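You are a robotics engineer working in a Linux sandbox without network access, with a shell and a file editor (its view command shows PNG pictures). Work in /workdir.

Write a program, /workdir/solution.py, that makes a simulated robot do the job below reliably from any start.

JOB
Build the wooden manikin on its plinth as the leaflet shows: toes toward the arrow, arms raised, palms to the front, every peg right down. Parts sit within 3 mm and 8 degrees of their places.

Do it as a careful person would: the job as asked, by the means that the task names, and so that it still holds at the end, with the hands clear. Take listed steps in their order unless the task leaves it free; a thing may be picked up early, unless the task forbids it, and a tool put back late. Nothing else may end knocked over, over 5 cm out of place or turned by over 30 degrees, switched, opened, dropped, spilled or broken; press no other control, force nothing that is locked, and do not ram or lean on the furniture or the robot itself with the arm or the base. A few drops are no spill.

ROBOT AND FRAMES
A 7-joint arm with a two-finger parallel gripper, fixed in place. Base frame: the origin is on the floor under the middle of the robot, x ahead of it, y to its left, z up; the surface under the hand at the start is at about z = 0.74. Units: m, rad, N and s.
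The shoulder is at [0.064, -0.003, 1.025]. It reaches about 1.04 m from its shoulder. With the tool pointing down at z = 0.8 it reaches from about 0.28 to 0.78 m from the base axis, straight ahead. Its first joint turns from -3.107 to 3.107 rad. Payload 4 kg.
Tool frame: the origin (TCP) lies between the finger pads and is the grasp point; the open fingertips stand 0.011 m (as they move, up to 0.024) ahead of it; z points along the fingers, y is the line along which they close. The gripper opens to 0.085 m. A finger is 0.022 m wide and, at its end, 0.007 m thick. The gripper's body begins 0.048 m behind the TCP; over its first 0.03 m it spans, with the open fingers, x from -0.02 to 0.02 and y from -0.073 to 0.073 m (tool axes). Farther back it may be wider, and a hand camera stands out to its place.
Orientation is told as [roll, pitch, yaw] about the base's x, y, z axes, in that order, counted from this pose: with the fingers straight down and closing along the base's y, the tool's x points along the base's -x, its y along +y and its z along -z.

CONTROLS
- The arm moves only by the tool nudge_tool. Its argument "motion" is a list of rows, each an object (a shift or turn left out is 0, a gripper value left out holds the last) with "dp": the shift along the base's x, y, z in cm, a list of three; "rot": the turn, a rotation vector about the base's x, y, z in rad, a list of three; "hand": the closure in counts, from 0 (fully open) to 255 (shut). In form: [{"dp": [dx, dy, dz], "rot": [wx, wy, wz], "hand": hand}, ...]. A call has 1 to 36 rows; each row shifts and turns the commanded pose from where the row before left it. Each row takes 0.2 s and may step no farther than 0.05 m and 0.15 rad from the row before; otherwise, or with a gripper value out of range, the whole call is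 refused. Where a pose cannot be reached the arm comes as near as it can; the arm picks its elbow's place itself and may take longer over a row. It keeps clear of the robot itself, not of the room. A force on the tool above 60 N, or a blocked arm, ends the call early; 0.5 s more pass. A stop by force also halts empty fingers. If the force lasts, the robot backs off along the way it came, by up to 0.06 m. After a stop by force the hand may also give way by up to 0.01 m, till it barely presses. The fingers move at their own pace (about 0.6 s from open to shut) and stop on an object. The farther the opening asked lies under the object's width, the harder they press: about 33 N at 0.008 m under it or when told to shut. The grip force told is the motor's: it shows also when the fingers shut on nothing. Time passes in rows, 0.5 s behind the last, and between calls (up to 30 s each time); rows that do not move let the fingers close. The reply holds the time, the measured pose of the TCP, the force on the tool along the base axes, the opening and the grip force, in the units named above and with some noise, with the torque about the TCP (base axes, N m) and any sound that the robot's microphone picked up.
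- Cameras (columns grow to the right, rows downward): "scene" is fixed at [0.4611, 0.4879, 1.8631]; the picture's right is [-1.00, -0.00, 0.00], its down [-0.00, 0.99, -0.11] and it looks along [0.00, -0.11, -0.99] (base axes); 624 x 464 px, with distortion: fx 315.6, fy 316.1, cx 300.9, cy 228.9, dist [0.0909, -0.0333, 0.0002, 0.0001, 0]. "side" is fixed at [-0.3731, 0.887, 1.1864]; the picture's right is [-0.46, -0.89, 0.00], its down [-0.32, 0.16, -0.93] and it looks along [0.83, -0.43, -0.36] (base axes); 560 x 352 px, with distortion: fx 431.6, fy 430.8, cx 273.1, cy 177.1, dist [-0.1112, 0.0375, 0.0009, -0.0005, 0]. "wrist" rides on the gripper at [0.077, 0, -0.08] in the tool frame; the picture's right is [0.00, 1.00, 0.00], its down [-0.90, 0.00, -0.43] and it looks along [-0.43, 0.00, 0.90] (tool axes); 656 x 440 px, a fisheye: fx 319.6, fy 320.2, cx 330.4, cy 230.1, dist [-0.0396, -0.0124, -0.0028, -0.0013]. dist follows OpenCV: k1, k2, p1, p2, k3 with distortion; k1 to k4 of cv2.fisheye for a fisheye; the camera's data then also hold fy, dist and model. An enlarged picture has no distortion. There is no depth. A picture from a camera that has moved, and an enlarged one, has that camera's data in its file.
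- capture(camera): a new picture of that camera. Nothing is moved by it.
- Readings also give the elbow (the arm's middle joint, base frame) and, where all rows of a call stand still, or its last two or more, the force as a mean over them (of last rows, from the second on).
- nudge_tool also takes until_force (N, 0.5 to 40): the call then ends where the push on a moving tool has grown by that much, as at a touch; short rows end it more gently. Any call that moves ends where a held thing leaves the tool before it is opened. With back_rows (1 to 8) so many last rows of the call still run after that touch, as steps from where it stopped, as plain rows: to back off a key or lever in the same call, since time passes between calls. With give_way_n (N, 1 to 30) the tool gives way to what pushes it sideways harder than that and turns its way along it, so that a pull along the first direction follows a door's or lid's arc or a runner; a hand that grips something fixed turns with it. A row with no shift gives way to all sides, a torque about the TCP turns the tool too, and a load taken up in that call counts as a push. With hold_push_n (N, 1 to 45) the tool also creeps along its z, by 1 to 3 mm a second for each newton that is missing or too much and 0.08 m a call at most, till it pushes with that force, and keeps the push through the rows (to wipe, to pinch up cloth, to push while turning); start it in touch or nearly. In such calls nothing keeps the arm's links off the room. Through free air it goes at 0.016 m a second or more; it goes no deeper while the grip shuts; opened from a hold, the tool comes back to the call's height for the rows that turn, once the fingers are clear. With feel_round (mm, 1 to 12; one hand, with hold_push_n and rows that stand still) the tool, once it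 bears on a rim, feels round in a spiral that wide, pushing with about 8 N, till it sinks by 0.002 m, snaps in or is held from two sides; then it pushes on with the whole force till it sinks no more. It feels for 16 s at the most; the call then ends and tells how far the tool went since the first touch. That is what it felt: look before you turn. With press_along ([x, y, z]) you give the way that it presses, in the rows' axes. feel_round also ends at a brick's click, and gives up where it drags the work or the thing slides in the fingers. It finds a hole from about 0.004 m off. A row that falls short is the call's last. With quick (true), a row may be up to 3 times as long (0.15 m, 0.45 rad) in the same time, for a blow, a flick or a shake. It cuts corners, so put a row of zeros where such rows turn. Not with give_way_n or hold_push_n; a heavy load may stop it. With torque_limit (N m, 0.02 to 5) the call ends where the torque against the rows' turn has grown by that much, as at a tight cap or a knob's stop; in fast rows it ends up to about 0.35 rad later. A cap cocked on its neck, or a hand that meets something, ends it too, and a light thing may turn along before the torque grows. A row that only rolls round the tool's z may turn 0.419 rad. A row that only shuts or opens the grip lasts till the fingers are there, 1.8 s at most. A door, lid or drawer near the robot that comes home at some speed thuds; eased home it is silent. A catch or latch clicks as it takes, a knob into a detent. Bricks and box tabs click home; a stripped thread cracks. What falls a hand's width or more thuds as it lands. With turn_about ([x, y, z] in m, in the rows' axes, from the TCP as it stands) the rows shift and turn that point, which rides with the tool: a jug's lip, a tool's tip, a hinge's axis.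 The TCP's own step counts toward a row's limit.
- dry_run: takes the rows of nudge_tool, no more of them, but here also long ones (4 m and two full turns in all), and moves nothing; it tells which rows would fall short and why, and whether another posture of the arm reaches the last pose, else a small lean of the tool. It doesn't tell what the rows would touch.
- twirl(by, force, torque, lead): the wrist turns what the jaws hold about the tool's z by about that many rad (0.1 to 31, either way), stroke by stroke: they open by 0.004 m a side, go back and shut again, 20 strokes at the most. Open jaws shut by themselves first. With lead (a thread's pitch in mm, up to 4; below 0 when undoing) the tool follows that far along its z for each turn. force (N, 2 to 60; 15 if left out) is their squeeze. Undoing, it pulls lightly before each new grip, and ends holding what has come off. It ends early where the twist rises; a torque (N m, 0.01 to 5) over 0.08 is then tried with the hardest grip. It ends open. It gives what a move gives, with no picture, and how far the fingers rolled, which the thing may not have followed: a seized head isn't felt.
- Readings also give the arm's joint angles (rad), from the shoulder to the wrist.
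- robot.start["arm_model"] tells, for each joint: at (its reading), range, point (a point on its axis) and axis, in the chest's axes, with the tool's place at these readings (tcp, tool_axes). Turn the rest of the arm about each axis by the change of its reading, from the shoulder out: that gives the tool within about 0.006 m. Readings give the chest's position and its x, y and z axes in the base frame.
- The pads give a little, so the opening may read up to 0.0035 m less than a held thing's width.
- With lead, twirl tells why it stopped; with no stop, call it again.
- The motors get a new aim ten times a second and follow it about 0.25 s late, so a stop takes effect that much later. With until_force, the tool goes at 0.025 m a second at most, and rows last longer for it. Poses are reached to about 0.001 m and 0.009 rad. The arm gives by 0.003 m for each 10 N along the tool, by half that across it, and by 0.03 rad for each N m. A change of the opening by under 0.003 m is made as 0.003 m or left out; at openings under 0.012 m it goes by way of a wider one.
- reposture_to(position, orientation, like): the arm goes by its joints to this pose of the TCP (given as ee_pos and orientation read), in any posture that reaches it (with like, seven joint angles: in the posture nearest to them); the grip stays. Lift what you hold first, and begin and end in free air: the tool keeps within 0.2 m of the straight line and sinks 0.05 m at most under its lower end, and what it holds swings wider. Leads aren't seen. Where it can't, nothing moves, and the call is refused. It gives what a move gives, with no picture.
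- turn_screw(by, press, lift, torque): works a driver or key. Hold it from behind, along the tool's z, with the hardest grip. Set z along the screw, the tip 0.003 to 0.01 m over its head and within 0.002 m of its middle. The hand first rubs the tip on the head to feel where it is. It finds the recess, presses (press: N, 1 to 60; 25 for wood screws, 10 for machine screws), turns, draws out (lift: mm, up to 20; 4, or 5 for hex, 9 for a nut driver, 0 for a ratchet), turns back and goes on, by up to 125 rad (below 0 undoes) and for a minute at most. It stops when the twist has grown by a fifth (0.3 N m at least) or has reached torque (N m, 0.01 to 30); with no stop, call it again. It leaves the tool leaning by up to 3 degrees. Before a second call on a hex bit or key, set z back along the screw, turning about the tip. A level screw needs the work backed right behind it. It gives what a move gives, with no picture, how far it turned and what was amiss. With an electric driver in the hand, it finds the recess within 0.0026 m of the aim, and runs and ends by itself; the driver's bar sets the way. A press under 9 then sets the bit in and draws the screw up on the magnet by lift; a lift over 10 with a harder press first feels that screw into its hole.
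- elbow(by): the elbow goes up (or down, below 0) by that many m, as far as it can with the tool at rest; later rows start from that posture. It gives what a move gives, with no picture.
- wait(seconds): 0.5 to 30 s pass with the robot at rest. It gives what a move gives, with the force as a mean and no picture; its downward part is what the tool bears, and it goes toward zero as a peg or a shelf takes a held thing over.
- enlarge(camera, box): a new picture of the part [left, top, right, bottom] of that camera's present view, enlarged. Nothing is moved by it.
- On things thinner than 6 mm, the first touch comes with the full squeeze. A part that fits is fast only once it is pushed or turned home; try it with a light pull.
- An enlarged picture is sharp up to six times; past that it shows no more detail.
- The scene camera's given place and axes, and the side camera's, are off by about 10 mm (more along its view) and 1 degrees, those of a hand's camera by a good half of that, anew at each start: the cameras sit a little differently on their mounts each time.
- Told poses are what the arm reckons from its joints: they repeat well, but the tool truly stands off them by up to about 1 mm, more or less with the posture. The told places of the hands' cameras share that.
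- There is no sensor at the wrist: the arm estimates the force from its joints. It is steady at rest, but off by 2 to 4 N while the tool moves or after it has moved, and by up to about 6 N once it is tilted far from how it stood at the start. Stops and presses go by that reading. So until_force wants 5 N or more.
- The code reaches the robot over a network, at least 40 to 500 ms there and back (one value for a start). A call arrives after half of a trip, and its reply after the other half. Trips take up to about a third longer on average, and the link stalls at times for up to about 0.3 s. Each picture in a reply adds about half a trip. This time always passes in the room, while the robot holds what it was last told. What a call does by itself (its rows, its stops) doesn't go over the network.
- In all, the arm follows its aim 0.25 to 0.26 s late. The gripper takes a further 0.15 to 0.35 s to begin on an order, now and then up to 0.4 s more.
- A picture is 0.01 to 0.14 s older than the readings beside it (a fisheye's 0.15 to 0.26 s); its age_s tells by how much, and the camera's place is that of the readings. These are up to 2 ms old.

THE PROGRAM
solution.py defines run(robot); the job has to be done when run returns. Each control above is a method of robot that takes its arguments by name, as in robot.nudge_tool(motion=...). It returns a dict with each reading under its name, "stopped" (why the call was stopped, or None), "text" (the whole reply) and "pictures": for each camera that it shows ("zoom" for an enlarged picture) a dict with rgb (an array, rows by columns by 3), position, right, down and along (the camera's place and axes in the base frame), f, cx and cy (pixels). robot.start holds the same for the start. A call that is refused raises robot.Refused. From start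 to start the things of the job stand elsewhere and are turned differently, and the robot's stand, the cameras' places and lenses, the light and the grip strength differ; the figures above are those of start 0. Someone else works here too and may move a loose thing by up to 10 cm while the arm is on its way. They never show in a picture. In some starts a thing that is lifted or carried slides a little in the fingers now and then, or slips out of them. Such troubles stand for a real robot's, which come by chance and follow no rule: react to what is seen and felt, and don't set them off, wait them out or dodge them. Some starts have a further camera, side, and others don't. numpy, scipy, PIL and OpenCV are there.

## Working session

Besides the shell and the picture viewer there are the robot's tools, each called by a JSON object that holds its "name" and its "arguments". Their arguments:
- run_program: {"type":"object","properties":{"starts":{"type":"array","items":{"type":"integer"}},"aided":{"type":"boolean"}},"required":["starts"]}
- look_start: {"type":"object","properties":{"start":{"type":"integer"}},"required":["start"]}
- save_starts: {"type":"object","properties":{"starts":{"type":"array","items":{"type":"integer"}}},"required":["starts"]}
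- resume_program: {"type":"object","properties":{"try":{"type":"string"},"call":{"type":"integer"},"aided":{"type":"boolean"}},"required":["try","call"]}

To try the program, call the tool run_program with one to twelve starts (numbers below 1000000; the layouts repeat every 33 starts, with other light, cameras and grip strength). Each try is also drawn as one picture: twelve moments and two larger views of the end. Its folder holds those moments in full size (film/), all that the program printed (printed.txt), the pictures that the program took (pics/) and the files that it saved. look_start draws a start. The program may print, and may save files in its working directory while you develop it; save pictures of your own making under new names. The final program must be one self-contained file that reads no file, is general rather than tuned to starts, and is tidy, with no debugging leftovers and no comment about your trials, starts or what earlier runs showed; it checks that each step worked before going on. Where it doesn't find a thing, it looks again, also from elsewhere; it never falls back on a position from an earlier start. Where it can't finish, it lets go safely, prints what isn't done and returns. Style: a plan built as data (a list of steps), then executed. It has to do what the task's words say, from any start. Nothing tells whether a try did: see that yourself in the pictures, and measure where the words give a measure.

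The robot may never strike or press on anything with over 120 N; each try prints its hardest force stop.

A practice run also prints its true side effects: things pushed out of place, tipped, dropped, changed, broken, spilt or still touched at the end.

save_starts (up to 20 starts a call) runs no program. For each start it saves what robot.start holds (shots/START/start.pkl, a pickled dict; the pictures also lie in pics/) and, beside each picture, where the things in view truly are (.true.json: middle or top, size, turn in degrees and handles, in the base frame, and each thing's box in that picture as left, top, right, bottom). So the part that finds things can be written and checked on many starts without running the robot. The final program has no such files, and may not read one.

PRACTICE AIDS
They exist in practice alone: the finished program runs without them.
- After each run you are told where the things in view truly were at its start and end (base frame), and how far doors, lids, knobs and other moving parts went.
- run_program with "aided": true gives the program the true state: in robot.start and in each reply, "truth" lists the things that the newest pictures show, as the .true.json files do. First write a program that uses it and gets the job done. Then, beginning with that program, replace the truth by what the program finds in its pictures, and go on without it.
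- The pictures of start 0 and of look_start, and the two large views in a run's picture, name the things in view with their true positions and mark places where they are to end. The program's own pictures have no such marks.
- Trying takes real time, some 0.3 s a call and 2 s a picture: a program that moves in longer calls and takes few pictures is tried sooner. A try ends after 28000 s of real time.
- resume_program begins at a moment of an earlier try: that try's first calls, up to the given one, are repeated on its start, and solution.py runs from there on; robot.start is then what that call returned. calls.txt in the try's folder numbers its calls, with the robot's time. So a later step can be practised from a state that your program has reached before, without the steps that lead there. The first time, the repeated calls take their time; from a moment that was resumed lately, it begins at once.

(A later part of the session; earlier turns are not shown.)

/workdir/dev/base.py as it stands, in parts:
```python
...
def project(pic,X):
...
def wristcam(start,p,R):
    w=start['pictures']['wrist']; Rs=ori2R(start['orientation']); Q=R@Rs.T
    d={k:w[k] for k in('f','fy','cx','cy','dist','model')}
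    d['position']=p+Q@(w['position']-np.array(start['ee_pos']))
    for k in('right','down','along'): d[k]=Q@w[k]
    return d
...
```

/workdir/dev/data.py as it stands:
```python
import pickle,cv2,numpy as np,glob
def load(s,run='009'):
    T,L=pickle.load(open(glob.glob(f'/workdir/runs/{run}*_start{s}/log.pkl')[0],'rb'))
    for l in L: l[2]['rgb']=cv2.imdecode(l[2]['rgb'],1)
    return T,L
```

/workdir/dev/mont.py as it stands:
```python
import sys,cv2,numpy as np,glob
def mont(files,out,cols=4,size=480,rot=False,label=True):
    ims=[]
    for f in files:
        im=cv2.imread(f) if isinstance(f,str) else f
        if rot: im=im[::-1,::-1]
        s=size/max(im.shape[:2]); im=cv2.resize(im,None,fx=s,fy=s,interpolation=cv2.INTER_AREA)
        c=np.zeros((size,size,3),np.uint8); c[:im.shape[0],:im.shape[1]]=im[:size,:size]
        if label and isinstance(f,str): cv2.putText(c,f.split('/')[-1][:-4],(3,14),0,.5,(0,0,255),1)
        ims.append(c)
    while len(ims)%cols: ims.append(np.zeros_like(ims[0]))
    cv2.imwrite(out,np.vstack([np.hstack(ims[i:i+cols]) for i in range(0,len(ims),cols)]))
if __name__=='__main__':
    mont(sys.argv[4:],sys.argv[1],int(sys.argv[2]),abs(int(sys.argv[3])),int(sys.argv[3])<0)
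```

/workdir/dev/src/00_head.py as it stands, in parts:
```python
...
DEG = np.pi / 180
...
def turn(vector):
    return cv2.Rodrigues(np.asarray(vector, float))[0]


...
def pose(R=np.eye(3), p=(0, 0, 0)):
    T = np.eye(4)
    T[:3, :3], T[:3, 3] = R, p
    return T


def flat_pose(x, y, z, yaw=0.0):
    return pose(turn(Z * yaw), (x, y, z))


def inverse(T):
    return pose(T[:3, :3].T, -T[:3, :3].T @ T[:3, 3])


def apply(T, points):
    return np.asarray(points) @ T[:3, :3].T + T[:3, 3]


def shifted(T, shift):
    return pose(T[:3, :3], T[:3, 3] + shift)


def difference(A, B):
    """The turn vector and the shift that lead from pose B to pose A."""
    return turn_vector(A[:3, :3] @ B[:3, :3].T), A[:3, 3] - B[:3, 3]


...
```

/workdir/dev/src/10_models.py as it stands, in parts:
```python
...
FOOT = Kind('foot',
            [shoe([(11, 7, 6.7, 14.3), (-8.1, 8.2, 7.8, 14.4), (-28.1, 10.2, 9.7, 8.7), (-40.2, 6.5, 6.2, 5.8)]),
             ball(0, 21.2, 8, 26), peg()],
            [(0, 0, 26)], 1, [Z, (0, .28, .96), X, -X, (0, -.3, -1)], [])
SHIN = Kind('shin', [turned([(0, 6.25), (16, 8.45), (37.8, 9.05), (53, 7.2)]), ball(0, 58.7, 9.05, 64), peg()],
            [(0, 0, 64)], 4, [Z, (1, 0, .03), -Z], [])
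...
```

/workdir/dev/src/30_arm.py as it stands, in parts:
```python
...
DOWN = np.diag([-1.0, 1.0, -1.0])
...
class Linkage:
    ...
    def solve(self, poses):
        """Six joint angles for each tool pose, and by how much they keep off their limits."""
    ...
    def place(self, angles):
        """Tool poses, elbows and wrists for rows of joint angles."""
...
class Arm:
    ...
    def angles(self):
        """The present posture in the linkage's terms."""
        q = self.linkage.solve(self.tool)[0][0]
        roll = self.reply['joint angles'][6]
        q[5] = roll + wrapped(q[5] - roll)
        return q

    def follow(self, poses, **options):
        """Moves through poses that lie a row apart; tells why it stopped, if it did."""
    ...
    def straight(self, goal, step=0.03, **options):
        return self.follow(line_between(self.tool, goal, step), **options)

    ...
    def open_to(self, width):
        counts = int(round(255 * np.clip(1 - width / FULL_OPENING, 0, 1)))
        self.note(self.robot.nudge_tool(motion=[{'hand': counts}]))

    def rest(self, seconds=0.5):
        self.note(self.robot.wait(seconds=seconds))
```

```bash
cd /workdir; cat dev/base.py; cat dev/shp.py; cat dev/fitshape.py
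```

```text
import numpy as np, cv2, pickle, time
from scipy.spatial.transform import Rotation as Rot
R0=np.diag([-1.,1.,-1.])
def rv(v): return cv2.Rodrigues(np.asarray(v,float))[0]
def logR(R): return Rot.from_matrix(R).as_rotvec()
def Rz(a): return rv([0,0,a])
def unit(v): v=np.asarray(v,float); return v/np.linalg.norm(v)
def ori2R(o): return Rot.from_euler('xyz',o).as_matrix()@R0
def R2ori(R): return Rot.from_matrix(R@R0.T).as_euler('xyz')
CAMP=np.array([.077,0,-.08])
class Kin:
    def __init__(s,start):
        m=start['arm_model']; s.q0=np.array(m['at']); s.rng=np.array(m['range']); 
        C=np.array(start['chest axes']).T; c=np.array(start['chest position'])
        s.pt=np.array(m['point'])@C.T+c; s.ax=np.array(m['axis'])@C.T; s.ax/=np.linalg.norm(s.ax,axis=1)[:,None]
        s.p0=C@np.array(m['tcp'])+c; s.R0=Rot.from_matrix(C@np.array(m['tool_axes']).T).as_matrix()
    def fk(s,q,full=False):
        R=np.eye(3); t=np.zeros(3); P=[];A=[]
        for i in range(7):
            P.append(R@s.pt[i]+t); A.append(R@s.ax[i])
            Q=rv(s.ax[i]*(q[i]-s.q0[i])); t=t+R@(s.pt[i]-Q@s.pt[i]); R=R@Q
        p=R@s.p0+t; Rt=R@s.R0
        return (p,Rt,np.array(P),np.array(A)) if full else (p,Rt)
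    def ik(s,p,R,q,it=80):
        q=np.array(q,float)
        for k in range(it):
            pp,RR,P,A=s.fk(q,True)
            e=np.r_[p-pp,logR(R@RR.T)*.3]
            if np.linalg.norm(e)<1e-4: return q
            J=np.vstack([np.cross(A,pp-P).T,A.T*.3])
            d=J.T@np.linalg.solve(J@J.T+1e-4*np.eye(6),e)
            d*=min(1,.3/np.abs(d).max())
            q=np.clip(q+d,s.rng[:,0]+.03,s.rng[:,1]-.03)
        return None
    def solve(s,p,R,near=None):
        az=np.arctan2(p[1],p[0]-.06); best=None
        for q3 in (0,.7,-.7):
          for q5,q6 in((0,1.1),(1.5,1.2),(-1.5,1.2),(0,-.6)):
            for q7 in(0,2,-2):
                q=s.ik(p,R,[az+q3*.5,.5,q3,1.6,q5,q6,q7],40)
                if q is None: continue
                c=abs(q[2])+.2*abs(q[4])+(0 if near is None else .1*np.abs(q-near).sum())
                if best is None or c<best[0]: best=(c,q)
          if best: break
        return None if best is None else best[1]
class Arm:
    def __init__(s,robot):
        s.r=robot; s.kin=Kin(robot.start); s.take(robot.start); s.n=0
    def take(s,r):
        s.last=r
        if 'ee_pos' in r:
            s.p=np.array(r['ee_pos']); s.R=ori2R(r['orientation']); s.q=np.array(r['joint angles'])
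        return r
    def rows(s,p,R,step=.04,rs=.12):
        d=np.asarray(p)-s.p; w=logR(R@s.R.T)
        n=max(1,int(np.ceil(max(np.linalg.norm(d)/step,np.linalg.norm(w)/rs))))
        return [{'dp':list(d/n*100),'rot':list(w/n)} for _ in range(n)]
    def go(s,p,R=None,step=.04,rs=.12,**k):
        R=s.R if R is None else R
        rows=s.rows(p,R,step,rs)
        while rows:
            r=s.take(s.r.nudge_tool(motion=rows[:36],**k)); rows=rows[36:]
            if r['stopped']: print('stopped',r['stopped']); break
        return r
    def hand(s,h):
        return s.take(s.r.nudge_tool(motion=[{'hand':h}]))
    def repo(s,p,R,like=None):
        k={} if like is None else {'like':list(map(float,like))}
        return s.take(s.r.reposture_to(position=list(map(float,p)),orientation=list(map(float,R2ori(R))),**k))
def project(pic,X):
    X=np.atleast_2d(X)-pic['position']
    c=np.stack([X@pic['right'],X@pic['down'],X@pic['along']],-1)
    f=pic['f']; fy=pic.get('fy',f); m=pic.get('model')
    if m=='fisheye':
        r=np.hypot(c[:,0],c[:,1]); th=np.arctan2(r,c[:,2]); k=pic['dist']; t2=th*th
        d=th*(1+t2*(k[0]+t2*(k[1]+t2*(k[2]+t2*k[3]))))/np.maximum(r,1e-9)
        x,y=c[:,0]*d,c[:,1]*d
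    else:
        x,y=c[:,0]/c[:,2],c[:,1]/c[:,2]
        if m=='radial':
            k1,k2,p1,p2,k3=pic['dist']; r2=x*x+y*y; g=1+r2*(k1+r2*(k2+r2*k3))
            x,y=x*g+2*p1*x*y+p2*(r2+2*x*x),y*g+p1*(r2+2*y*y)+2*p2*x*y
    return np.stack([x*f+pic['cx'],y*fy+pic['cy']],-1)
def wristcam(start,p,R):
    w=start['pictures']['wrist']; Rs=ori2R(start['orientation']); Q=R@Rs.T
    d={k:w[k] for k in('f','fy','cx','cy','dist','model')}
    d['position']=p+Q@(w['position']-np.array(start['ee_pos']))
    for k in('right','down','along'): d[k]=Q@w[k]
    return d
def lookpose(target,dirn,dist,up=None):
    """tool pose whose camera looks along dirn at target"""
    a=unit(dirn); 
    right=unit(np.cross([0,0,-1.],a)) if up is None else unit(up)
    if up is None: right=-right if False else right
    down=np.cross(a,right)
    Cw=np.stack([right,down,a],1)
    Ct=np.stack([[0,1,0],unit([-.9026,0,-.4304]),unit([-.4304,0,.9026])],1)
    R=Cw@Ct.T
    return np.asarray(target)-a*dist-R@CAMP,R
import numpy as np, cv2
from base import *
N=32
TH=np.arange(N)*2*np.pi/N
def loft(rings):
    return np.vstack([np.c_[r[1]*np.cos(TH),r[-1]*np.sin(TH),np.full(N,r[0])] for r in rings])
def ball(x,z,r,top=None,bot=None):
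    hi=np.pi/2-1e-3 if top is None else np.arcsin(min(1,(top-z)/r)); lo=-np.pi/2+1e-3 if bot is None else np.arcsin(max(-1,(bot-z)/r))
    return loft([(z+r*np.sin(a),r*np.cos(a)) for a in np.linspace(lo,hi,13)])+[x,0,0]
def peg(P,x=0):
    w,l=P['pegw'],P['pegl']
    return np.array([[x+a*w,b*w,z] for a in(-1,1) for b in(-1,1) for z in(0,-l+.4)]+[[x+a*(w-.4),b*(w-.4),-l] for a in(-1,1) for b in(-1,1)])
def rings(P,n,k,ratio=None):
    return [((P[f'{n}.z{i}'] if i else 0.),P[f'{n}.r{i}'],P[f'{n}.r{i}'] if ratio is None else (P[f'{n}.r{i}']*ratio if ratio else P[f'{n}.s{i}'])) for i in range(k)]
P0=dict(pegw=3,pegl=10)
def add(n,rs,**k):
    for i,r in enumerate(rs):
        if i: P0[f'{n}.z{i}']=r[0]
        P0[f'{n}.r{i}']=r[1]
        if len(r)>2: P0[f'{n}.s{i}']=r[2]
    for a,b in k.items(): P0[f'{n}.{a}']=b
add('shin',[(0,6.5),(16,8.2),(38,9),(53,7)],bz=59.9,br=9,top=65)
add('thigh',[(0,7.6),(17,11),(39,12),(55,9.7)],bz=60.5,br=10.3,top=67)
add('forearm',[(0,5.8),(12,7.3),(22,7.4),(35,5.6)],bz=42.5,br=7,top=47)
add('hand',[(0,7.5),(11,10.8),(22,10.6),(31,8),(36.1,4.1)],k=.55)
add('head',[(0,6),(10,9.5),(16,13),(24,16),(32,16.8),(40,15),(46,11),(50,5.5),(51.3,1)],nr=6.3,nz=5.5)
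add('hips',[(0,26),(6.2,29.6),(18,28.3),(28,24.5),(36.6,19)],k=.62,bz=39.15,br=15.08,top=48.24,px=17)
add('chest',[(0,16),(9,21.5),(22,25.5),(34,28),(42,26.5),(48,17)],k=.64,bz=53.56,br=8,top=58.3,sx=35,sz=43.8,sr=9,stop=49.3)
add('arm',[(0,7.27),(13,8.2),(28.7,7.2),(41.4,5.87)],ang=15,x0=5.4,zz0=9,ex=51.9,ez=23.7,er=8.05,top=28.5)
add('hub',[(0,6.5),(4,8.7),(9,9.1),(14,7),(17.5,3),(18.3,.5)])
add('foot',[],yh=11,wh=6.9,ym=-28.6,wm=10.3,yt=-40.1,wt=6.2,hh=14.3,yk=-8.5,hk=14.1,ht=5.4,bz=21.43,br=8.05,top=26.23,bev=1.2,dh=0,dk=0,dm=0,dt=0,dhm=0,dwk=0,dyh=0,dyt=0)
P0.update({'plinth.a':70,'plinth.b':52.5,'plinth.h':20})
def build(n,P):
    g=lambda k:P[f'{n}.{k}']
    if n in('shin','thigh','forearm'): ps=[loft(rings(P,n,4)),ball(0,g('bz'),g('br'),g('top')),peg(P)]
    if n=='hand': ps=[loft(rings(P,n,5,g('k'))),peg(P)]
    if n=='head':
        r=rings(P,n,9); r[0]=(g('nz'),)+r[0][1:]
        ps=[loft(r),loft([(0,g('nr')),(g('nz')+1,g('nr'))]),peg(P)]
    if n=='hips': ps=[loft(rings(P,n,5,g('k'))),ball(0,g('bz'),g('br'),g('top')),peg(P,g('px')),peg(P,-g('px'))]
    if n=='chest': ps=[loft(rings(P,n,6,g('k'))),ball(0,g('bz'),g('br'),g('top')),ball(g('sx'),g('sz'),g('sr'),g('stop')),ball(-g('sx'),g('sz'),g('sr'),g('stop')),peg(P)]
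    if n=='arm':
        ps=[loft(rings(P,n,4))@rv([0,np.radians(90-g('ang')),0]).T+[g('x0'),0,g('zz0')],loft(rings(P,'hub',6)),ball(g('ex'),g('ez'),g('er'),g('top')),peg(P)]
    if n=='foot':
        wk=g('wh')+(g('wm')-g('wh'))*(g('yk')-g('yh'))/(g('ym')-g('yh')); hm=g('hk')+(g('ht')-g('hk'))*(g('ym')-g('yk'))/(g('yt')-g('yk'))
        st=[(g('yh'),g('wh'),g('hh')),(g('yk'),wk+g('dwk'),g('hk')),(g('ym'),g('wm'),hm+g('dhm')),(g('yt'),g('wt'),g('ht'))]; b=g('bev'); pts=[]
        for i,(y,w,h) in enumerate(st):
            e=(-b,0,0,b)[i]
            for s in(-1,1):
                v=w+g('d'+'hkmt'[i]); y2=y+(g('dyh'),0,0,g('dyt'))[i]
                pts+=[[s*w,y+e,b],[s*(w-b),y+e,0],[s*v,y2+e,h-b],[s*(v-b),y2+e,h],[s*(w-.3*b),y+e,.3*b],[s*(v-.3*b),y2+e,h-.3*b]]
                if e: pts+=[[s*(w-b),y,b],[s*(v-b),y2,h-b],[s*(w-.42*b),y+.42*e,.42*b],[s*(v-.42*b),y2+.42*e,h-.42*b]]
        ps=[np.array(pts),ball(0,g('bz'),g('br'),g('top')),peg(P)]
    if n=='plinth': ps=[np.array([[a*g('a'),b*g('b'),z] for a in(-1,1) for b in(-1,1) for z in(0,-g('h'))])]
    return [p*1e-3 for p in ps]
def camRt(pic):
    return Rot.from_matrix(np.stack([pic['right'],pic['down'],pic['along']],1)).as_matrix(),np.array(pic['position'])
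def outline(U,step=5):
    hs=[]
    for u in U:
        i=cv2.convexHull(u.astype(np.float32),returnPoints=False).ravel()
        a=u[i]; d=np.roll(a,-1,0)-a; l=np.maximum(np.hypot(*d.T),1e-9); hs.append((i,a,d,l,np.c_[d[:,1],-d[:,0]]/l[:,None]))
    out=[]
    for k,(i,a,d,l,n) in enumerate(hs):
        c=np.r_[0,np.cumsum(l)]; s=np.arange(step/2,c[-1],step); j=np.searchsorted(c,s)-1; w=(s-c[j])/l[j]
        p=a[j]+d[j]*w[:,None]; ok=np.ones(len(p),bool)
        for m,(_,a2,_,l2,n2) in enumerate(hs):
            if m!=k: 
                g=l2>1e-3
                ok&=(p@n2[g].T-(a2*n2).sum(1)[g]).max(1)>1.5
        out.append((i[j][ok],np.roll(i,-1)[j][ok],w[ok],p[ok],n[j][ok]))
    return out
def edges(img,p,n,rng,wood=None):
    s=np.arange(-rng-2,rng+2.01,.5)
    xy=(p[:,None]+n[:,None]*s[None,:,None]).astype(np.float32)
    v=cv2.remap(img,xy[...,0],xy[...,1],cv2.INTER_LINEAR,borderMode=cv2.BORDER_REPLICATE)
    d=v[:,:-4]-v[:,4:]
    g=np.linalg.norm(d,axis=2); 
    ch=d[...,0]-d[...,2]
    sc=g*np.where(ch>-.1*g,1,.2)*np.exp(-.5*(s[2:-2]/rng/.9)**2)
    j=np.clip(sc.argmax(1),1,g.shape[1]-2); r=np.arange(len(p))
    a,b,c=g[r,j-1],g[r,j],g[r,j+1]; o=np.clip((a-c)/(2*(a-2*b+c)-1e-6),-1,1)
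    ins=(p[:,0]>3)&(p[:,1]>3)&(p[:,0]<img.shape[1]-4)&(p[:,1]<img.shape[0]-4)
    return s[2:-2][j]+o*.5,np.clip((b-8)/25,0,1)*ins
from shp import *
import sys,json,os
from mont import mont
np.set_printoptions(precision=3,suppress=True,linewidth=160)
P=dict(P0)
if os.path.exists('P.json'): P.update(json.load(open('P.json')))
Pprior=dict(P)
def ctr(n):
    X=np.vstack(build(n,P)); return (X.max(0)+X.min(0))/2
def hyps(n,t):
    y=np.radians(t['yaw']); tl=np.radians(t['tilt']); out=[]
    for k in range(4 if t['tilt']>2 else 1):
        R=Rz(y)@rv(Rz(k*np.pi/2)@[tl,0,0]); out.append(R)
    if t['tilt']>60:
        out+=[Rz(y+k*np.pi/2)@rv(Rz(j*np.pi/6)@[tl,0,0]) for k in range(1) for j in range(12)]+ [Rz(y+k*np.pi/2)@rv([tl,0,0])@Rz(j*np.pi/2) for k in range(4) for j in range(4)]
    return [(R,np.array(t['centre'])-R@ctr(n)) for R in out]
views=[];objs={};nd=0
for run,st in [a.split(':') for a in sys.argv[1:]]:
    L=pickle.load(open(f'/workdir/runs/{run}/log.pkl','rb'))
    T=json.load(open(f'/workdir/shots/{st}/pics/000_scene.true.json'))['things']+json.load(open(f'/workdir/shots/{st}/pics/000_side.true.json'))['things']
    for l in L:
        n=l['tag'].split('_')[0]; t=min(T,key=lambda t:np.linalg.norm(t['centre']-l['X'])); key=(nd,tuple(t['centre']))
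        C,o=camRt(l['pic']); pic=l['pic']
        v=dict(d=nd,n=n,key=key,C=C,o=o,f=pic['f'],c=np.array([pic['cx'],pic['cy']]),img=cv2.GaussianBlur(pic['rgb'].astype(np.float32),(0,0),1),rgb=pic['rgb'],dv=np.zeros(6))
        views.append(v); objs.setdefault(key,dict(n=n,t=t,views=[]))['views'].append(v)
    nd+=1
HE=np.zeros((nd,7))
def proj(v,X,R,p,he=None,dv=None):
    he=HE[v['d']] if he is None else he; dv=v['dv'] if dv is None else dv
    C=v['C']@rv(he[:3]+dv[:3]); o=v['o']+v['C']@(he[3:6]+dv[3:])
    c=(X@R.T+p-o)@C; return c[:,:2]/c[:,2:]*v['f']*(1+he[6])+v['c']
for ob in objs.values():
    best=None
    for R,p in hyps(ob['n'],ob['t']):
        sc=0
        for v in ob['views']:
            m=np.zeros(v['rgb'].shape[:2],np.uint8)
            for X in build(ob['n'],P): cv2.fillConvexPoly(m,cv2.convexHull(proj(v,X,R,p).astype(np.int32)),1)
            w=v['img'][...,0]>v['img'][...,2]; sc+=(w&(m>0)).sum()/max(m.sum(),1)+1e-6*(w&(m>0)).sum()
        if best is None or sc>best[0]: best=(sc,R,p)
    ob['R'],ob['p']=best[1:]; ob['seated']=ob['n'] in('shin','arm') and ob['t']['tilt']<2
keys=[k for k in P if not k.startswith('plinth')]; ko={k:i for i,k in enumerate(keys)}
oi={k:len(keys)+7*nd+6*i for i,k in enumerate(objs)}; v0=len(keys)+7*nd+6*len(objs); NP=v0+6*len(views)
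for it,(rng,sig,shape) in enumerate([(40,15,0)]*5+[(20,6,0)]*4+[(10,3,0)]*3+[(8,2,1)]*4+[(4,1,1)]*4+[(3,.5,1)]*5):
    H=np.zeros((NP,NP)); b=np.zeros(NP); res=[]
    B={n:build(n,P) for n in set(v['n'] for v in views)}
    D={n:{k:build(n,{**P,k:P[k]+.01}) for k in keys if k.startswith(n+'.') or k.startswith('peg') or (n=='arm' and k.startswith('hub'))} if shape else {} for n in B}
    for iv,v in enumerate(views):
        ob=objs[v['key']]; R,p=ob['R'],ob['p']; ps=B[v['n']]
        ol=outline([proj(v,X,R,p) for X in ps],3)
        pts=lambda ps:np.vstack([X[i]*(1-w[:,None])+X[j]*w[:,None] for X,(i,j,w,_,_) in zip(ps,ol)])
        X=pts(ps); nn=np.vstack([o[4] for o in ol]); u=proj(v,X,R,p)
        e,w=edges(v['img'],u,nn,rng)
        if ob['seated']: w*=X[:,2]>-1e-4
        w=w/(1+(e/sig)**2)**2/.5**2*.3
        v['show']=(u,nn,e,w); res.append(np.median(np.abs(e)))
        J=[];I=[]
        def col(i,u2,h): I.append(i); J.append(((u2-u)*nn).sum(1)/h)
        for k,ps2 in D[v['n']].items(): col(ko[k],proj(v,pts(ps2),R,p),.01)
        for a in range(7): col(len(keys)+7*v['d']+a,proj(v,X,R,p,HE[v['d']]+np.eye(7)[a]*1e-5),1e-5)
        for a in range(6): col(v0+6*iv+a,proj(v,X,R,p,None,v['dv']+np.eye(6)[a]*1e-5),1e-5)
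        for a in range(3):
            col(oi[v['key']]+a,proj(v,X,rv(np.eye(3)[a]*1e-5)@R,p),1e-5); col(oi[v['key']]+3+a,proj(v,X,R,p+np.eye(3)[a]*1e-5),1e-5)
        J=np.array(J).T; H[np.ix_(I,I)]+=J.T@(J*w[:,None]); b[I]+=J.T@(w*e)
    def prior(i,x,s): H[i,i]+=1/s**2; b[i]-=x/s**2
    for k in keys: prior(ko[k],P[k]-Pprior[k],.05 if k.endswith('.k') else 1.5); H[ko[k],ko[k]]+=1
    for d in range(nd):
        for a,s in enumerate([.01]*3+[.006]*3+[float(os.environ.get('FS',1e-5))]): prior(len(keys)+7*d+a,HE[d,a],s)
    for iv,v in enumerate(views):
        for a,s in enumerate([.0012]*3+[.0004]*3): prior(v0+6*iv+a,v['dv'][a],s)
    for k,ob in objs.items():
        for a in range(6): H[oi[k]+a,oi[k]+a]+=1/(.1 if a<3 else .005)**2
        if ob['t']['tilt']==0:
            w=logR(ob['R']@Rz(-np.radians(ob['t']['yaw'])))
            for a,s in enumerate([.003,.003,.01]): prior(oi[k]+a,w[a],s)
    x=np.linalg.solve(H,b)
    if shape:
        for k in keys: P[k]+=x[ko[k]]
    HE+=x[len(keys):len(keys)+7*nd].reshape(nd,7)
    for iv,v in enumerate(views): v['dv']=v['dv']+x[v0+6*iv:v0+6*iv+6]
    for k,ob in objs.items(): ob['R']=rv(x[oi[k]:oi[k]+3])@ob['R']; ob['p']=ob['p']+x[oi[k]+3:oi[k]+6]
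print('res',np.array(res)); print('HE mrad mm',HE*1e3); print('dv rms',np.sqrt(np.mean([v['dv']**2 for v in views],0))*1e3)
Cov=np.linalg.inv(H); sd=np.sqrt(np.diag(Cov))
for n in ['peg','foot','shin','thigh','hips','chest','head','arm','hub','forearm','hand']:
    print(n,' '.join(f"{k.split('.')[-1]}={P[k]:.2f}"+('?' if sd[ko[k]]>.4 else '') for k in keys if k.startswith(n+('.' if n!='peg' else ''))))
    if n not in('peg','hub'): X=np.vstack(build(n,P)); print('    size',(X.max(0)-X.min(0))*1e3)
for k,ob in objs.items():
    X=np.vstack(build(ob['n'],P))@ob['R'].T+ob['p']
    print(ob['n'],'ctr err',(ob['R']@ctr(ob['n'])+ob['p']-ob['t']['centre'])*1e3,'zmin %.4f'%X[:,2].min(),'tilt %.1f'%np.degrees(np.arccos(ob['R'][2,2])))
json.dump(P,open('Pout.json','w'))
ims=[]
for v in views:
    im=v['rgb'][...,::-1].copy(); u,nn,e,w=v['show']
    for q,ww in zip(u,w): cv2.circle(im,tuple(np.round(q*8).astype(int)),8,(0,0,255) if ww<.3 else (0,160,0),-1,cv2.LINE_AA,3)
    lo=np.maximum(u.min(0)-15,0).astype(int); hi=(u.max(0)+15).astype(int)
    c=im[lo[1]:hi[1],lo[0]:hi[0]]; ims.append(c)
for i in range(0,len(ims),24): mont(ims[i:i+24],f'/workdir/tmp/fit{i//24}.png',6,320)
```

View /workdir/start0/pics/000_scene.png

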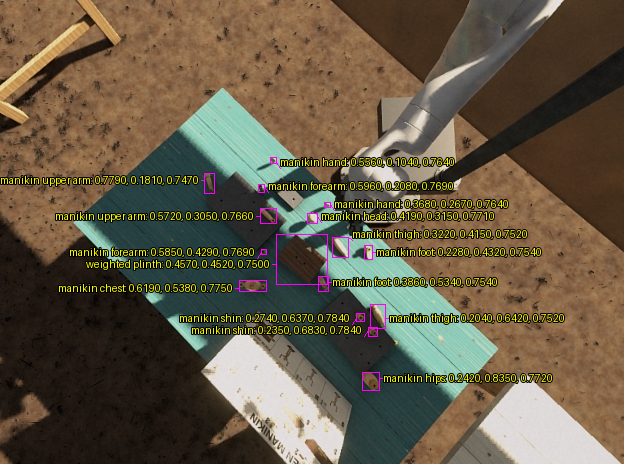

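```bash
cd /workdir/dev; cat > /workdir/tmp/v.py <<'E'
import sys; sys.path.insert(0,'/workdir/dev')
from data import *; from mont import mont
ims=[]
for s in (0,1,4,9,14,27):
    T,L=load(s)
    sv=[l[2]['rgb'][...,::-1] for l in L if l[0]=='survey']
    ims+= [sv[1],sv[2],sv[3]]
ims=[cv2.resize(i,None,fx=.8,fy=.8,interpolation=cv2.INTER_AREA) for i in ims]
cv2.imwrite('/workdir/tmp/a.png',np.vstack([np.hstack(ims[i:i+3]) for i in range(0,12,3)]))
T,L=load(0)
for t in T: print(t)
E
python /workdir/tmp/v.py
```

```text
{'name': 'weighted plinth', 'centre': [0.457, 0.452, 0.75], 'size': [0.14, 0.105, 0.02], 'yaw': -40.0, 'tilt': 0, 'foot_top_z': [0.74, 0.76]}
{'name': 'manikin hips', 'centre': [0.242, 0.835, 0.772], 'size': [0.059, 0.037, 0.059], 'yaw': 136.0, 'tilt': 9, 'foot_top_z': [0.738, 0.807]}
{'name': 'manikin chest', 'centre': [0.619, 0.538, 0.775], 'size': [0.087, 0.036, 0.069], 'yaw': 175.0, 'tilt': 0, 'foot_top_z': [0.74, 0.809]}
{'name': 'manikin head', 'centre': [0.419, 0.315, 0.771], 'size': [0.034, 0.034, 0.062], 'yaw': -123.0, 'tilt': 0, 'foot_top_z': [0.74, 0.802]}
{'name': 'manikin foot', 'centre': [0.228, 0.432, 0.754], 'size': [0.021, 0.051, 0.037], 'yaw': -166.0, 'tilt': 16, 'foot_top_z': [0.729, 0.779]}
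{'name': 'manikin shin', 'centre': [0.235, 0.683, 0.784], 'size': [0.018, 0.018, 0.075], 'yaw': -49.0, 'tilt': 0, 'foot_top_z': [0.747, 0.822]}
{'name': 'manikin thigh', 'centre': [0.204, 0.642, 0.752], 'size': [0.024, 0.024, 0.077], 'yaw': 27.0, 'tilt': 87, 'foot_top_z': [0.737, 0.766]}
{'name': 'manikin upper arm', 'centre': [0.572, 0.305, 0.766], 'size': [0.069, 0.018, 0.039], 'yaw': 135.0, 'tilt': 1, 'foot_top_z': [0.746, 0.786]}
{'name': 'manikin forearm', 'centre': [0.585, 0.429, 0.769], 'size': [0.015, 0.015, 0.057], 'yaw': 122.0, 'tilt': 0, 'foot_top_z': [0.74, 0.797]}
{'name': 'manikin hand', 'centre': [0.556, 0.104, 0.764], 'size': [0.022, 0.012, 0.047], 'yaw': -5.0, 'tilt': 0, 'foot_top_z': [0.74, 0.787]}
{'name': 'manikin foot', 'centre': [0.386, 0.534, 0.754], 'size': [0.021, 0.051, 0.037], 'yaw': 27.0, 'tilt': 16, 'foot_top_z': [0.729, 0.779]}
{'name': 'manikin shin', 'centre': [0.274, 0.637, 0.784], 'size': [0.018, 0.018, 0.075], 'yaw': -49.0, 'tilt': 0, 'foot_top_z': [0.747, 0.822]}
{'name': 'manikin thigh', 'centre': [0.322, 0.415, 0.752], 'size': [0.024, 0.024, 0.077], 'yaw': 36.0, 'tilt': 87, 'foot_top_z': [0.737, 0.766]}
{'name': 'manikin upper arm', 'centre': [0.779, 0.181, 0.747], 'size': [0.069, 0.018, 0.039], 'yaw': 103.0, 'tilt': 27, 'foot_top_z': [0.714, 0.78]}
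{'name': 'manikin forearm', 'centre': [0.596, 0.208, 0.769], 'size': [0.015, 0.015, 0.057], 'yaw': 89.0, 'tilt': 0, 'foot_top_z': [0.74, 0.797]}
{'name': 'manikin hand', 'centre': [0.368, 0.267, 0.764], 'size': [0.022, 0.012, 0.047], 'yaw': 165.0, 'tilt': 0, 'foot_top_z': [0.74, 0.787]}
```

View /workdir/tmp/a.png

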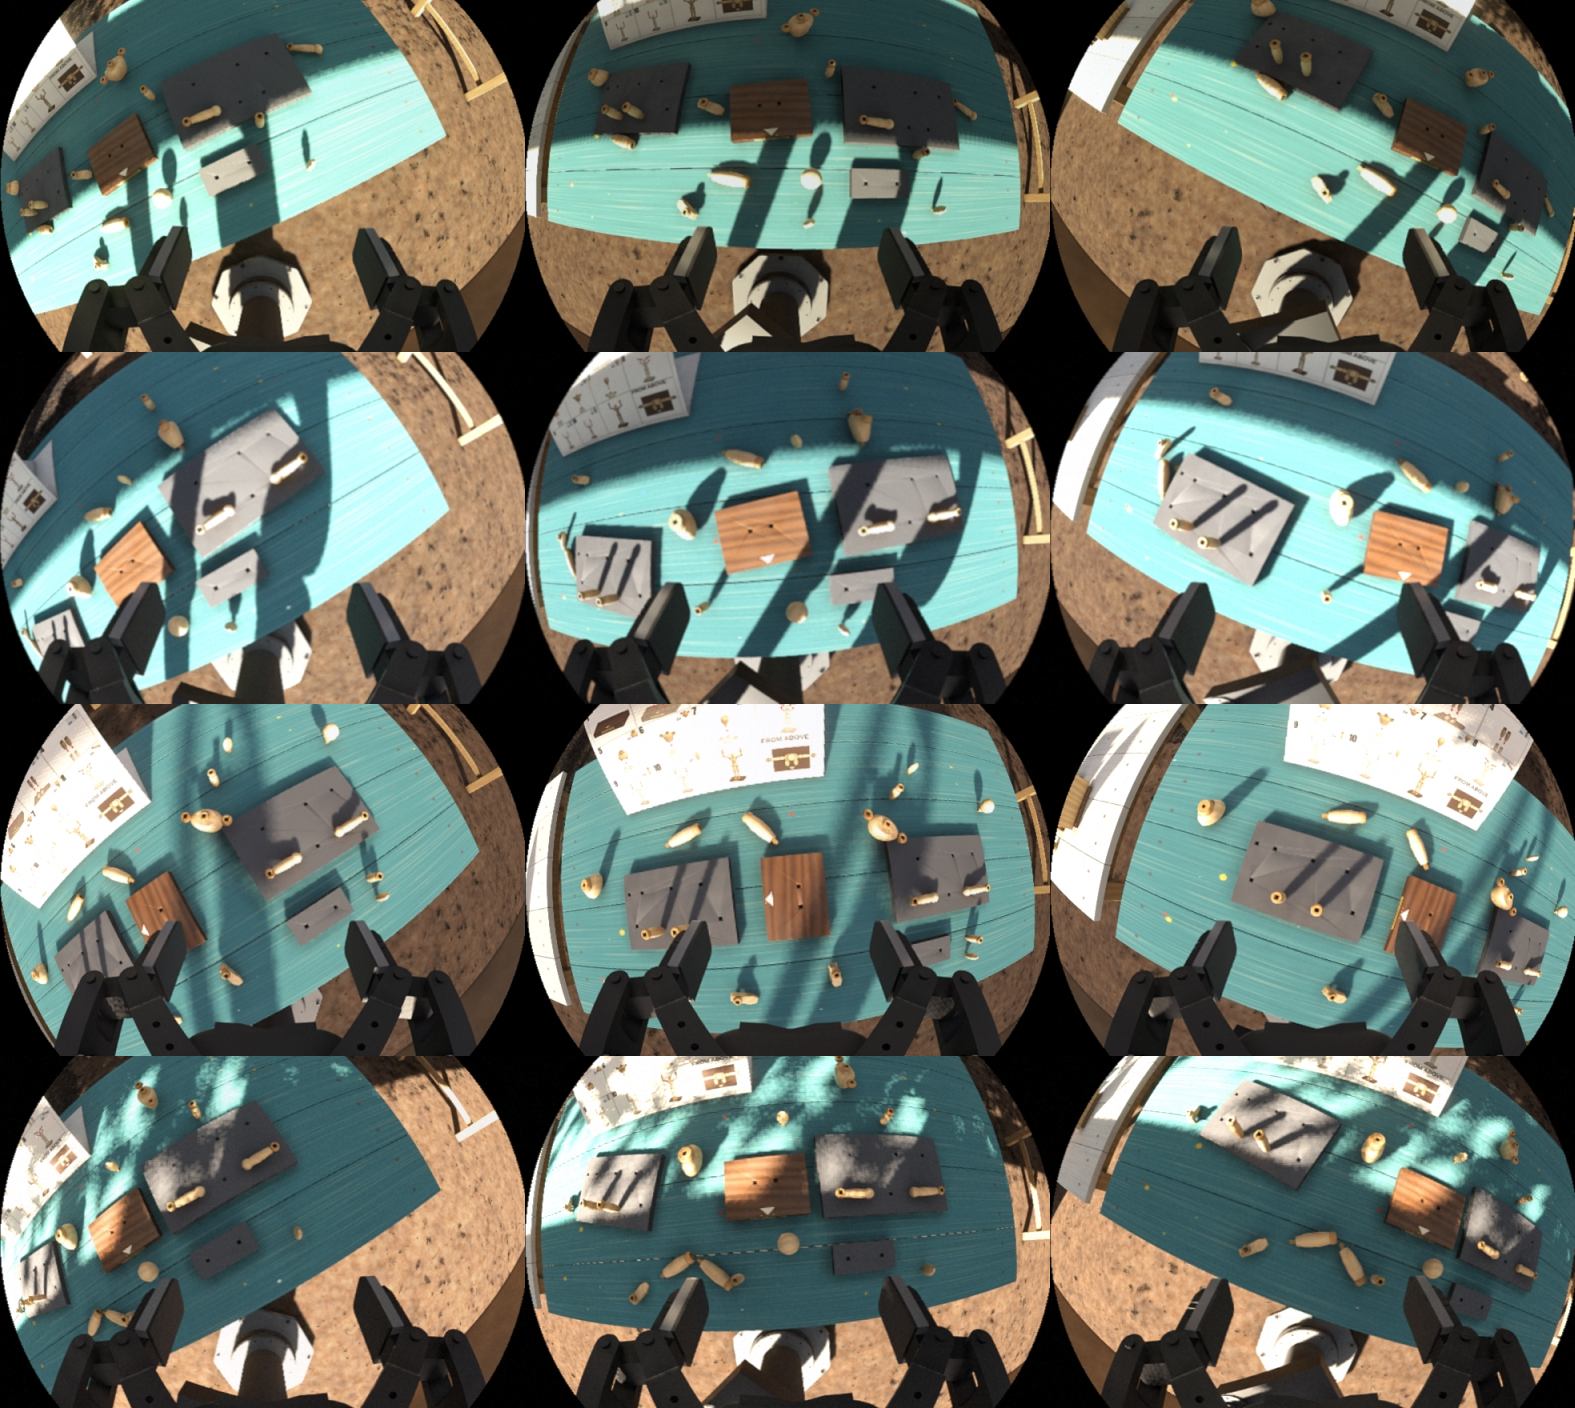

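```bash
cd /workdir/dev; cat > exp1.py <<'E'

import pickle, json
def run(robot):
    import sys; sys.path.insert(0,'/workdir/dev')
    from base import project, wristcam
    np.set_printoptions(precision=2,suppress=True,linewidth=200)
    A=Arm(robot); K=A.linkage; T=robot.start['truth']; LOG=[]
    out=open('log.txt','w')
    def log(*a): print(*a,file=out,flush=True)
    def jmove(G):
        q0=A.angles(); q1,m=K.solve(G)
        if m[0]<0: log('noik',q1); return False
        P=K.place(np.linspace(q0,q1[0],400))[0]; o=[]; last=A.tool
        for i,p in enumerate(P):
            s,d=difference(p,last)
            if np.linalg.norm(s)>.12 or np.linalg.norm(d)>.04 or i==399: o.append(p); last=p
        A.follow(o); return True
    def zoom(P,size):
        c=wristcam(robot.start,A.tool[:3,3],A.tool[:3,:3]); u=project(c,P)[0]; h=size/2/np.linalg.norm(P-c['position'])*c['f']
        box=[int(max(0,u[0]-h)),int(max(0,u[1]-h)),int(min(656,u[0]+h)),int(min(440,u[1]+h))]
        r=robot.enlarge(camera='wrist',box=box)
        for t in r.get('truth',[]):
            if np.linalg.norm(np.array(t['centre'])[:2]-P[:2])<.05: log('   truth',t['name'],t['centre'],t['yaw'],t['tilt'])
    def state(tag,G=None):
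        s,d=difference(A.tool,G) if G is not None else (np.zeros(3),np.zeros(3))
        log(tag,'t%.1f'%A.reply['t'],'err',s*1e3,d*1e3,'F',A.force,'Tq',A.reply['torque'],'open',A.opening,A.reply['grasp_force'],A.reply['stopped'],'|',A.reply['text'][-120:] if 'click' in A.reply['text'] or 'sound' in A.reply['text'] else '')
    def settle(G):
        for k in range(4):
            A.straight(G,.01); state('  settle',G)
    A.straight(shifted(A.tool,Z*max(0,1.07-A.tool[2,3])))
    pl=T[0]; P=flat_pose(*pl['centre'][:2],.76,pl['yaw']*DEG)
    feet=[t for t in T if 'foot' in t['name']]; shins=[t for t in T if 'shin' in t['name']]
    def partpose(t,kind):
        R=turn(Z*t['yaw']*DEG)@turn(X*t['tilt']*DEG); return pose(R,np.array(t['centre'])-R@kind.middle)
    jobs=[(FOOT,feet[0],P@flat_pose(-.017,.0075,0),(0,0,.020)),(FOOT,feet[1],P@flat_pose(.017,.0075,0),(0,0,.020)),
          (SHIN,shins[0],P@flat_pose(-.017,.0075,.026),(0,0,.045)),(SHIN,shins[1],P@flat_pose(.017,.0075,.026),(0,0,.045))]
    for n,(kind,t,goal,gp) in enumerate(jobs):
        S=partpose(t,kind); best=None
        for k in range(4):
            if kind is FOOT and k%2: continue
            if kind is SHIN and k%2==0: continue
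            g=pose(turn(Z*(k*np.pi/2+np.pi/2))@DOWN,gp)
            for w in range(kind.ways):
                Sw=S@flat_pose(0,0,0,w*2*np.pi/kind.ways)
                m=min(K.solve(Sw@g)[1][0],K.solve(goal@g)[1][0])
                if best is None or m>best[0]: best=(m,g,Sw)
        m,g,S=best; log('==',kind.name,m)
        A.open_to(.034)
        jmove(shifted(S@g,Z*.2)); A.straight(shifted(S@g,Z*.05)); settle(shifted(S@g,Z*.05)); zoom(S[:3,3],.1)
        A.straight(S@g,.015); settle(S@g); A.open_to(0.0); state('closed',S@g); zoom(S[:3,3],.1)
        A.straight(shifted(A.tool,Z*.02),.005); state('lift'); A.straight(shifted(A.tool,Z*.18)); zoom(apply(A.tool@inverse(g),kind.middle),.1)
        G=goal@g
        jmove(shifted(G,Z*.15)); A.straight(shifted(G,Z*.016)); settle(shifted(G,Z*.016)); A.rest(); state('hover',G); zoom(goal[:3,3],.08)
        for k in range(9):
            A.straight(shifted(G,Z*(.012-.002*k)),.002); A.rest(); state('down %d'%k,G)
            if A.force[2]>35: break
        zoom(goal[:3,3],.08)
        A.straight(G); state('back',G)
        A.open_to(.028); state('open',G); zoom(goal[:3,3],.08)
        A.straight(shifted(A.tool,Z*.04),.01);A.straight(shifted(A.tool,Z*.12)); zoom(goal[:3,3],.12)
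E
cat src/00_head.py src/10_models.py src/30_arm.py exp1.py > ../solution.py
```

```text
(no output)
```

{"name": "run_program", "arguments": {"starts": [0], "aided": true}}

```text
start 0: the program ran to its end; ended at 240 s after 204 calls; force stops 0; side effects: none; picture: runs/010_start0/film.png
truly, at the start (base frame, m): weighted plinth middle [0.457, 0.452, 0.75], turned -40.0 degrees; manikin hips middle [0.242, 0.835, 0.772], turned 136.0 degrees; manikin chest middle [0.619, 0.538, 0.775], turned 175.0 degrees; manikin head middle [0.419, 0.315, 0.771], turned -123.0 degrees; manikin foot middle [0.228, 0.432, 0.754], turned -166.0 degrees; manikin shin middle [0.235, 0.683, 0.784], turned -49.0 degrees; manikin thigh middle [0.204, 0.642, 0.752], turned 27.0 degrees; manikin upper arm middle [0.572, 0.305, 0.766], turned 135.0 degrees; manikin forearm middle [0.585, 0.429, 0.769], turned 122.0 degrees; manikin hand middle [0.556, 0.104, 0.764], turned -5.0 degrees; manikin foot middle [0.386, 0.534, 0.754], turned 27.0 degrees; manikin shin middle [0.274, 0.637, 0.784], turned -49.0 degrees; manikin thigh middle [0.322, 0.415, 0.752], turned 36.0 degrees; manikin upper arm middle [0.779, 0.181, 0.747], turned 103.0 degrees; manikin forearm middle [0.596, 0.208, 0.769], turned 89.0 degrees; manikin hand middle [0.368, 0.267, 0.764], turned 165.0 degrees
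truly, at the end (base frame, m): weighted plinth middle [0.457, 0.452, 0.75], turned -40.0 degrees; manikin hips middle [0.242, 0.835, 0.772], turned 136.0 degrees; manikin chest middle [0.619, 0.538, 0.775], turned 175.0 degrees; manikin head middle [0.419, 0.315, 0.771], turned -123.0 degrees; manikin foot middle [0.439, 0.458, 0.767], turned -40.0 degrees; manikin shin middle [0.449, 0.469, 0.812], turned -40.0 degrees; manikin thigh middle [0.204, 0.642, 0.752], turned 27.0 degrees; manikin upper arm middle [0.572, 0.305, 0.766], turned 135.0 degrees; manikin forearm middle [0.585, 0.429, 0.769], turned 122.0 degrees; manikin hand middle [0.556, 0.104, 0.764], turned -5.0 degrees; manikin foot middle [0.466, 0.436, 0.767], turned -40.0 degrees; manikin shin middle [0.475, 0.447, 0.812], turned -40.0 degrees; manikin thigh middle [0.322, 0.415, 0.752], turned 36.0 degrees; manikin upper arm middle [0.779, 0.181, 0.747], turned 103.0 degrees; manikin forearm middle [0.596, 0.208, 0.769], turned 89.0 degrees; manikin hand middle [0.368, 0.267, 0.764], turned 165.0 degrees
```

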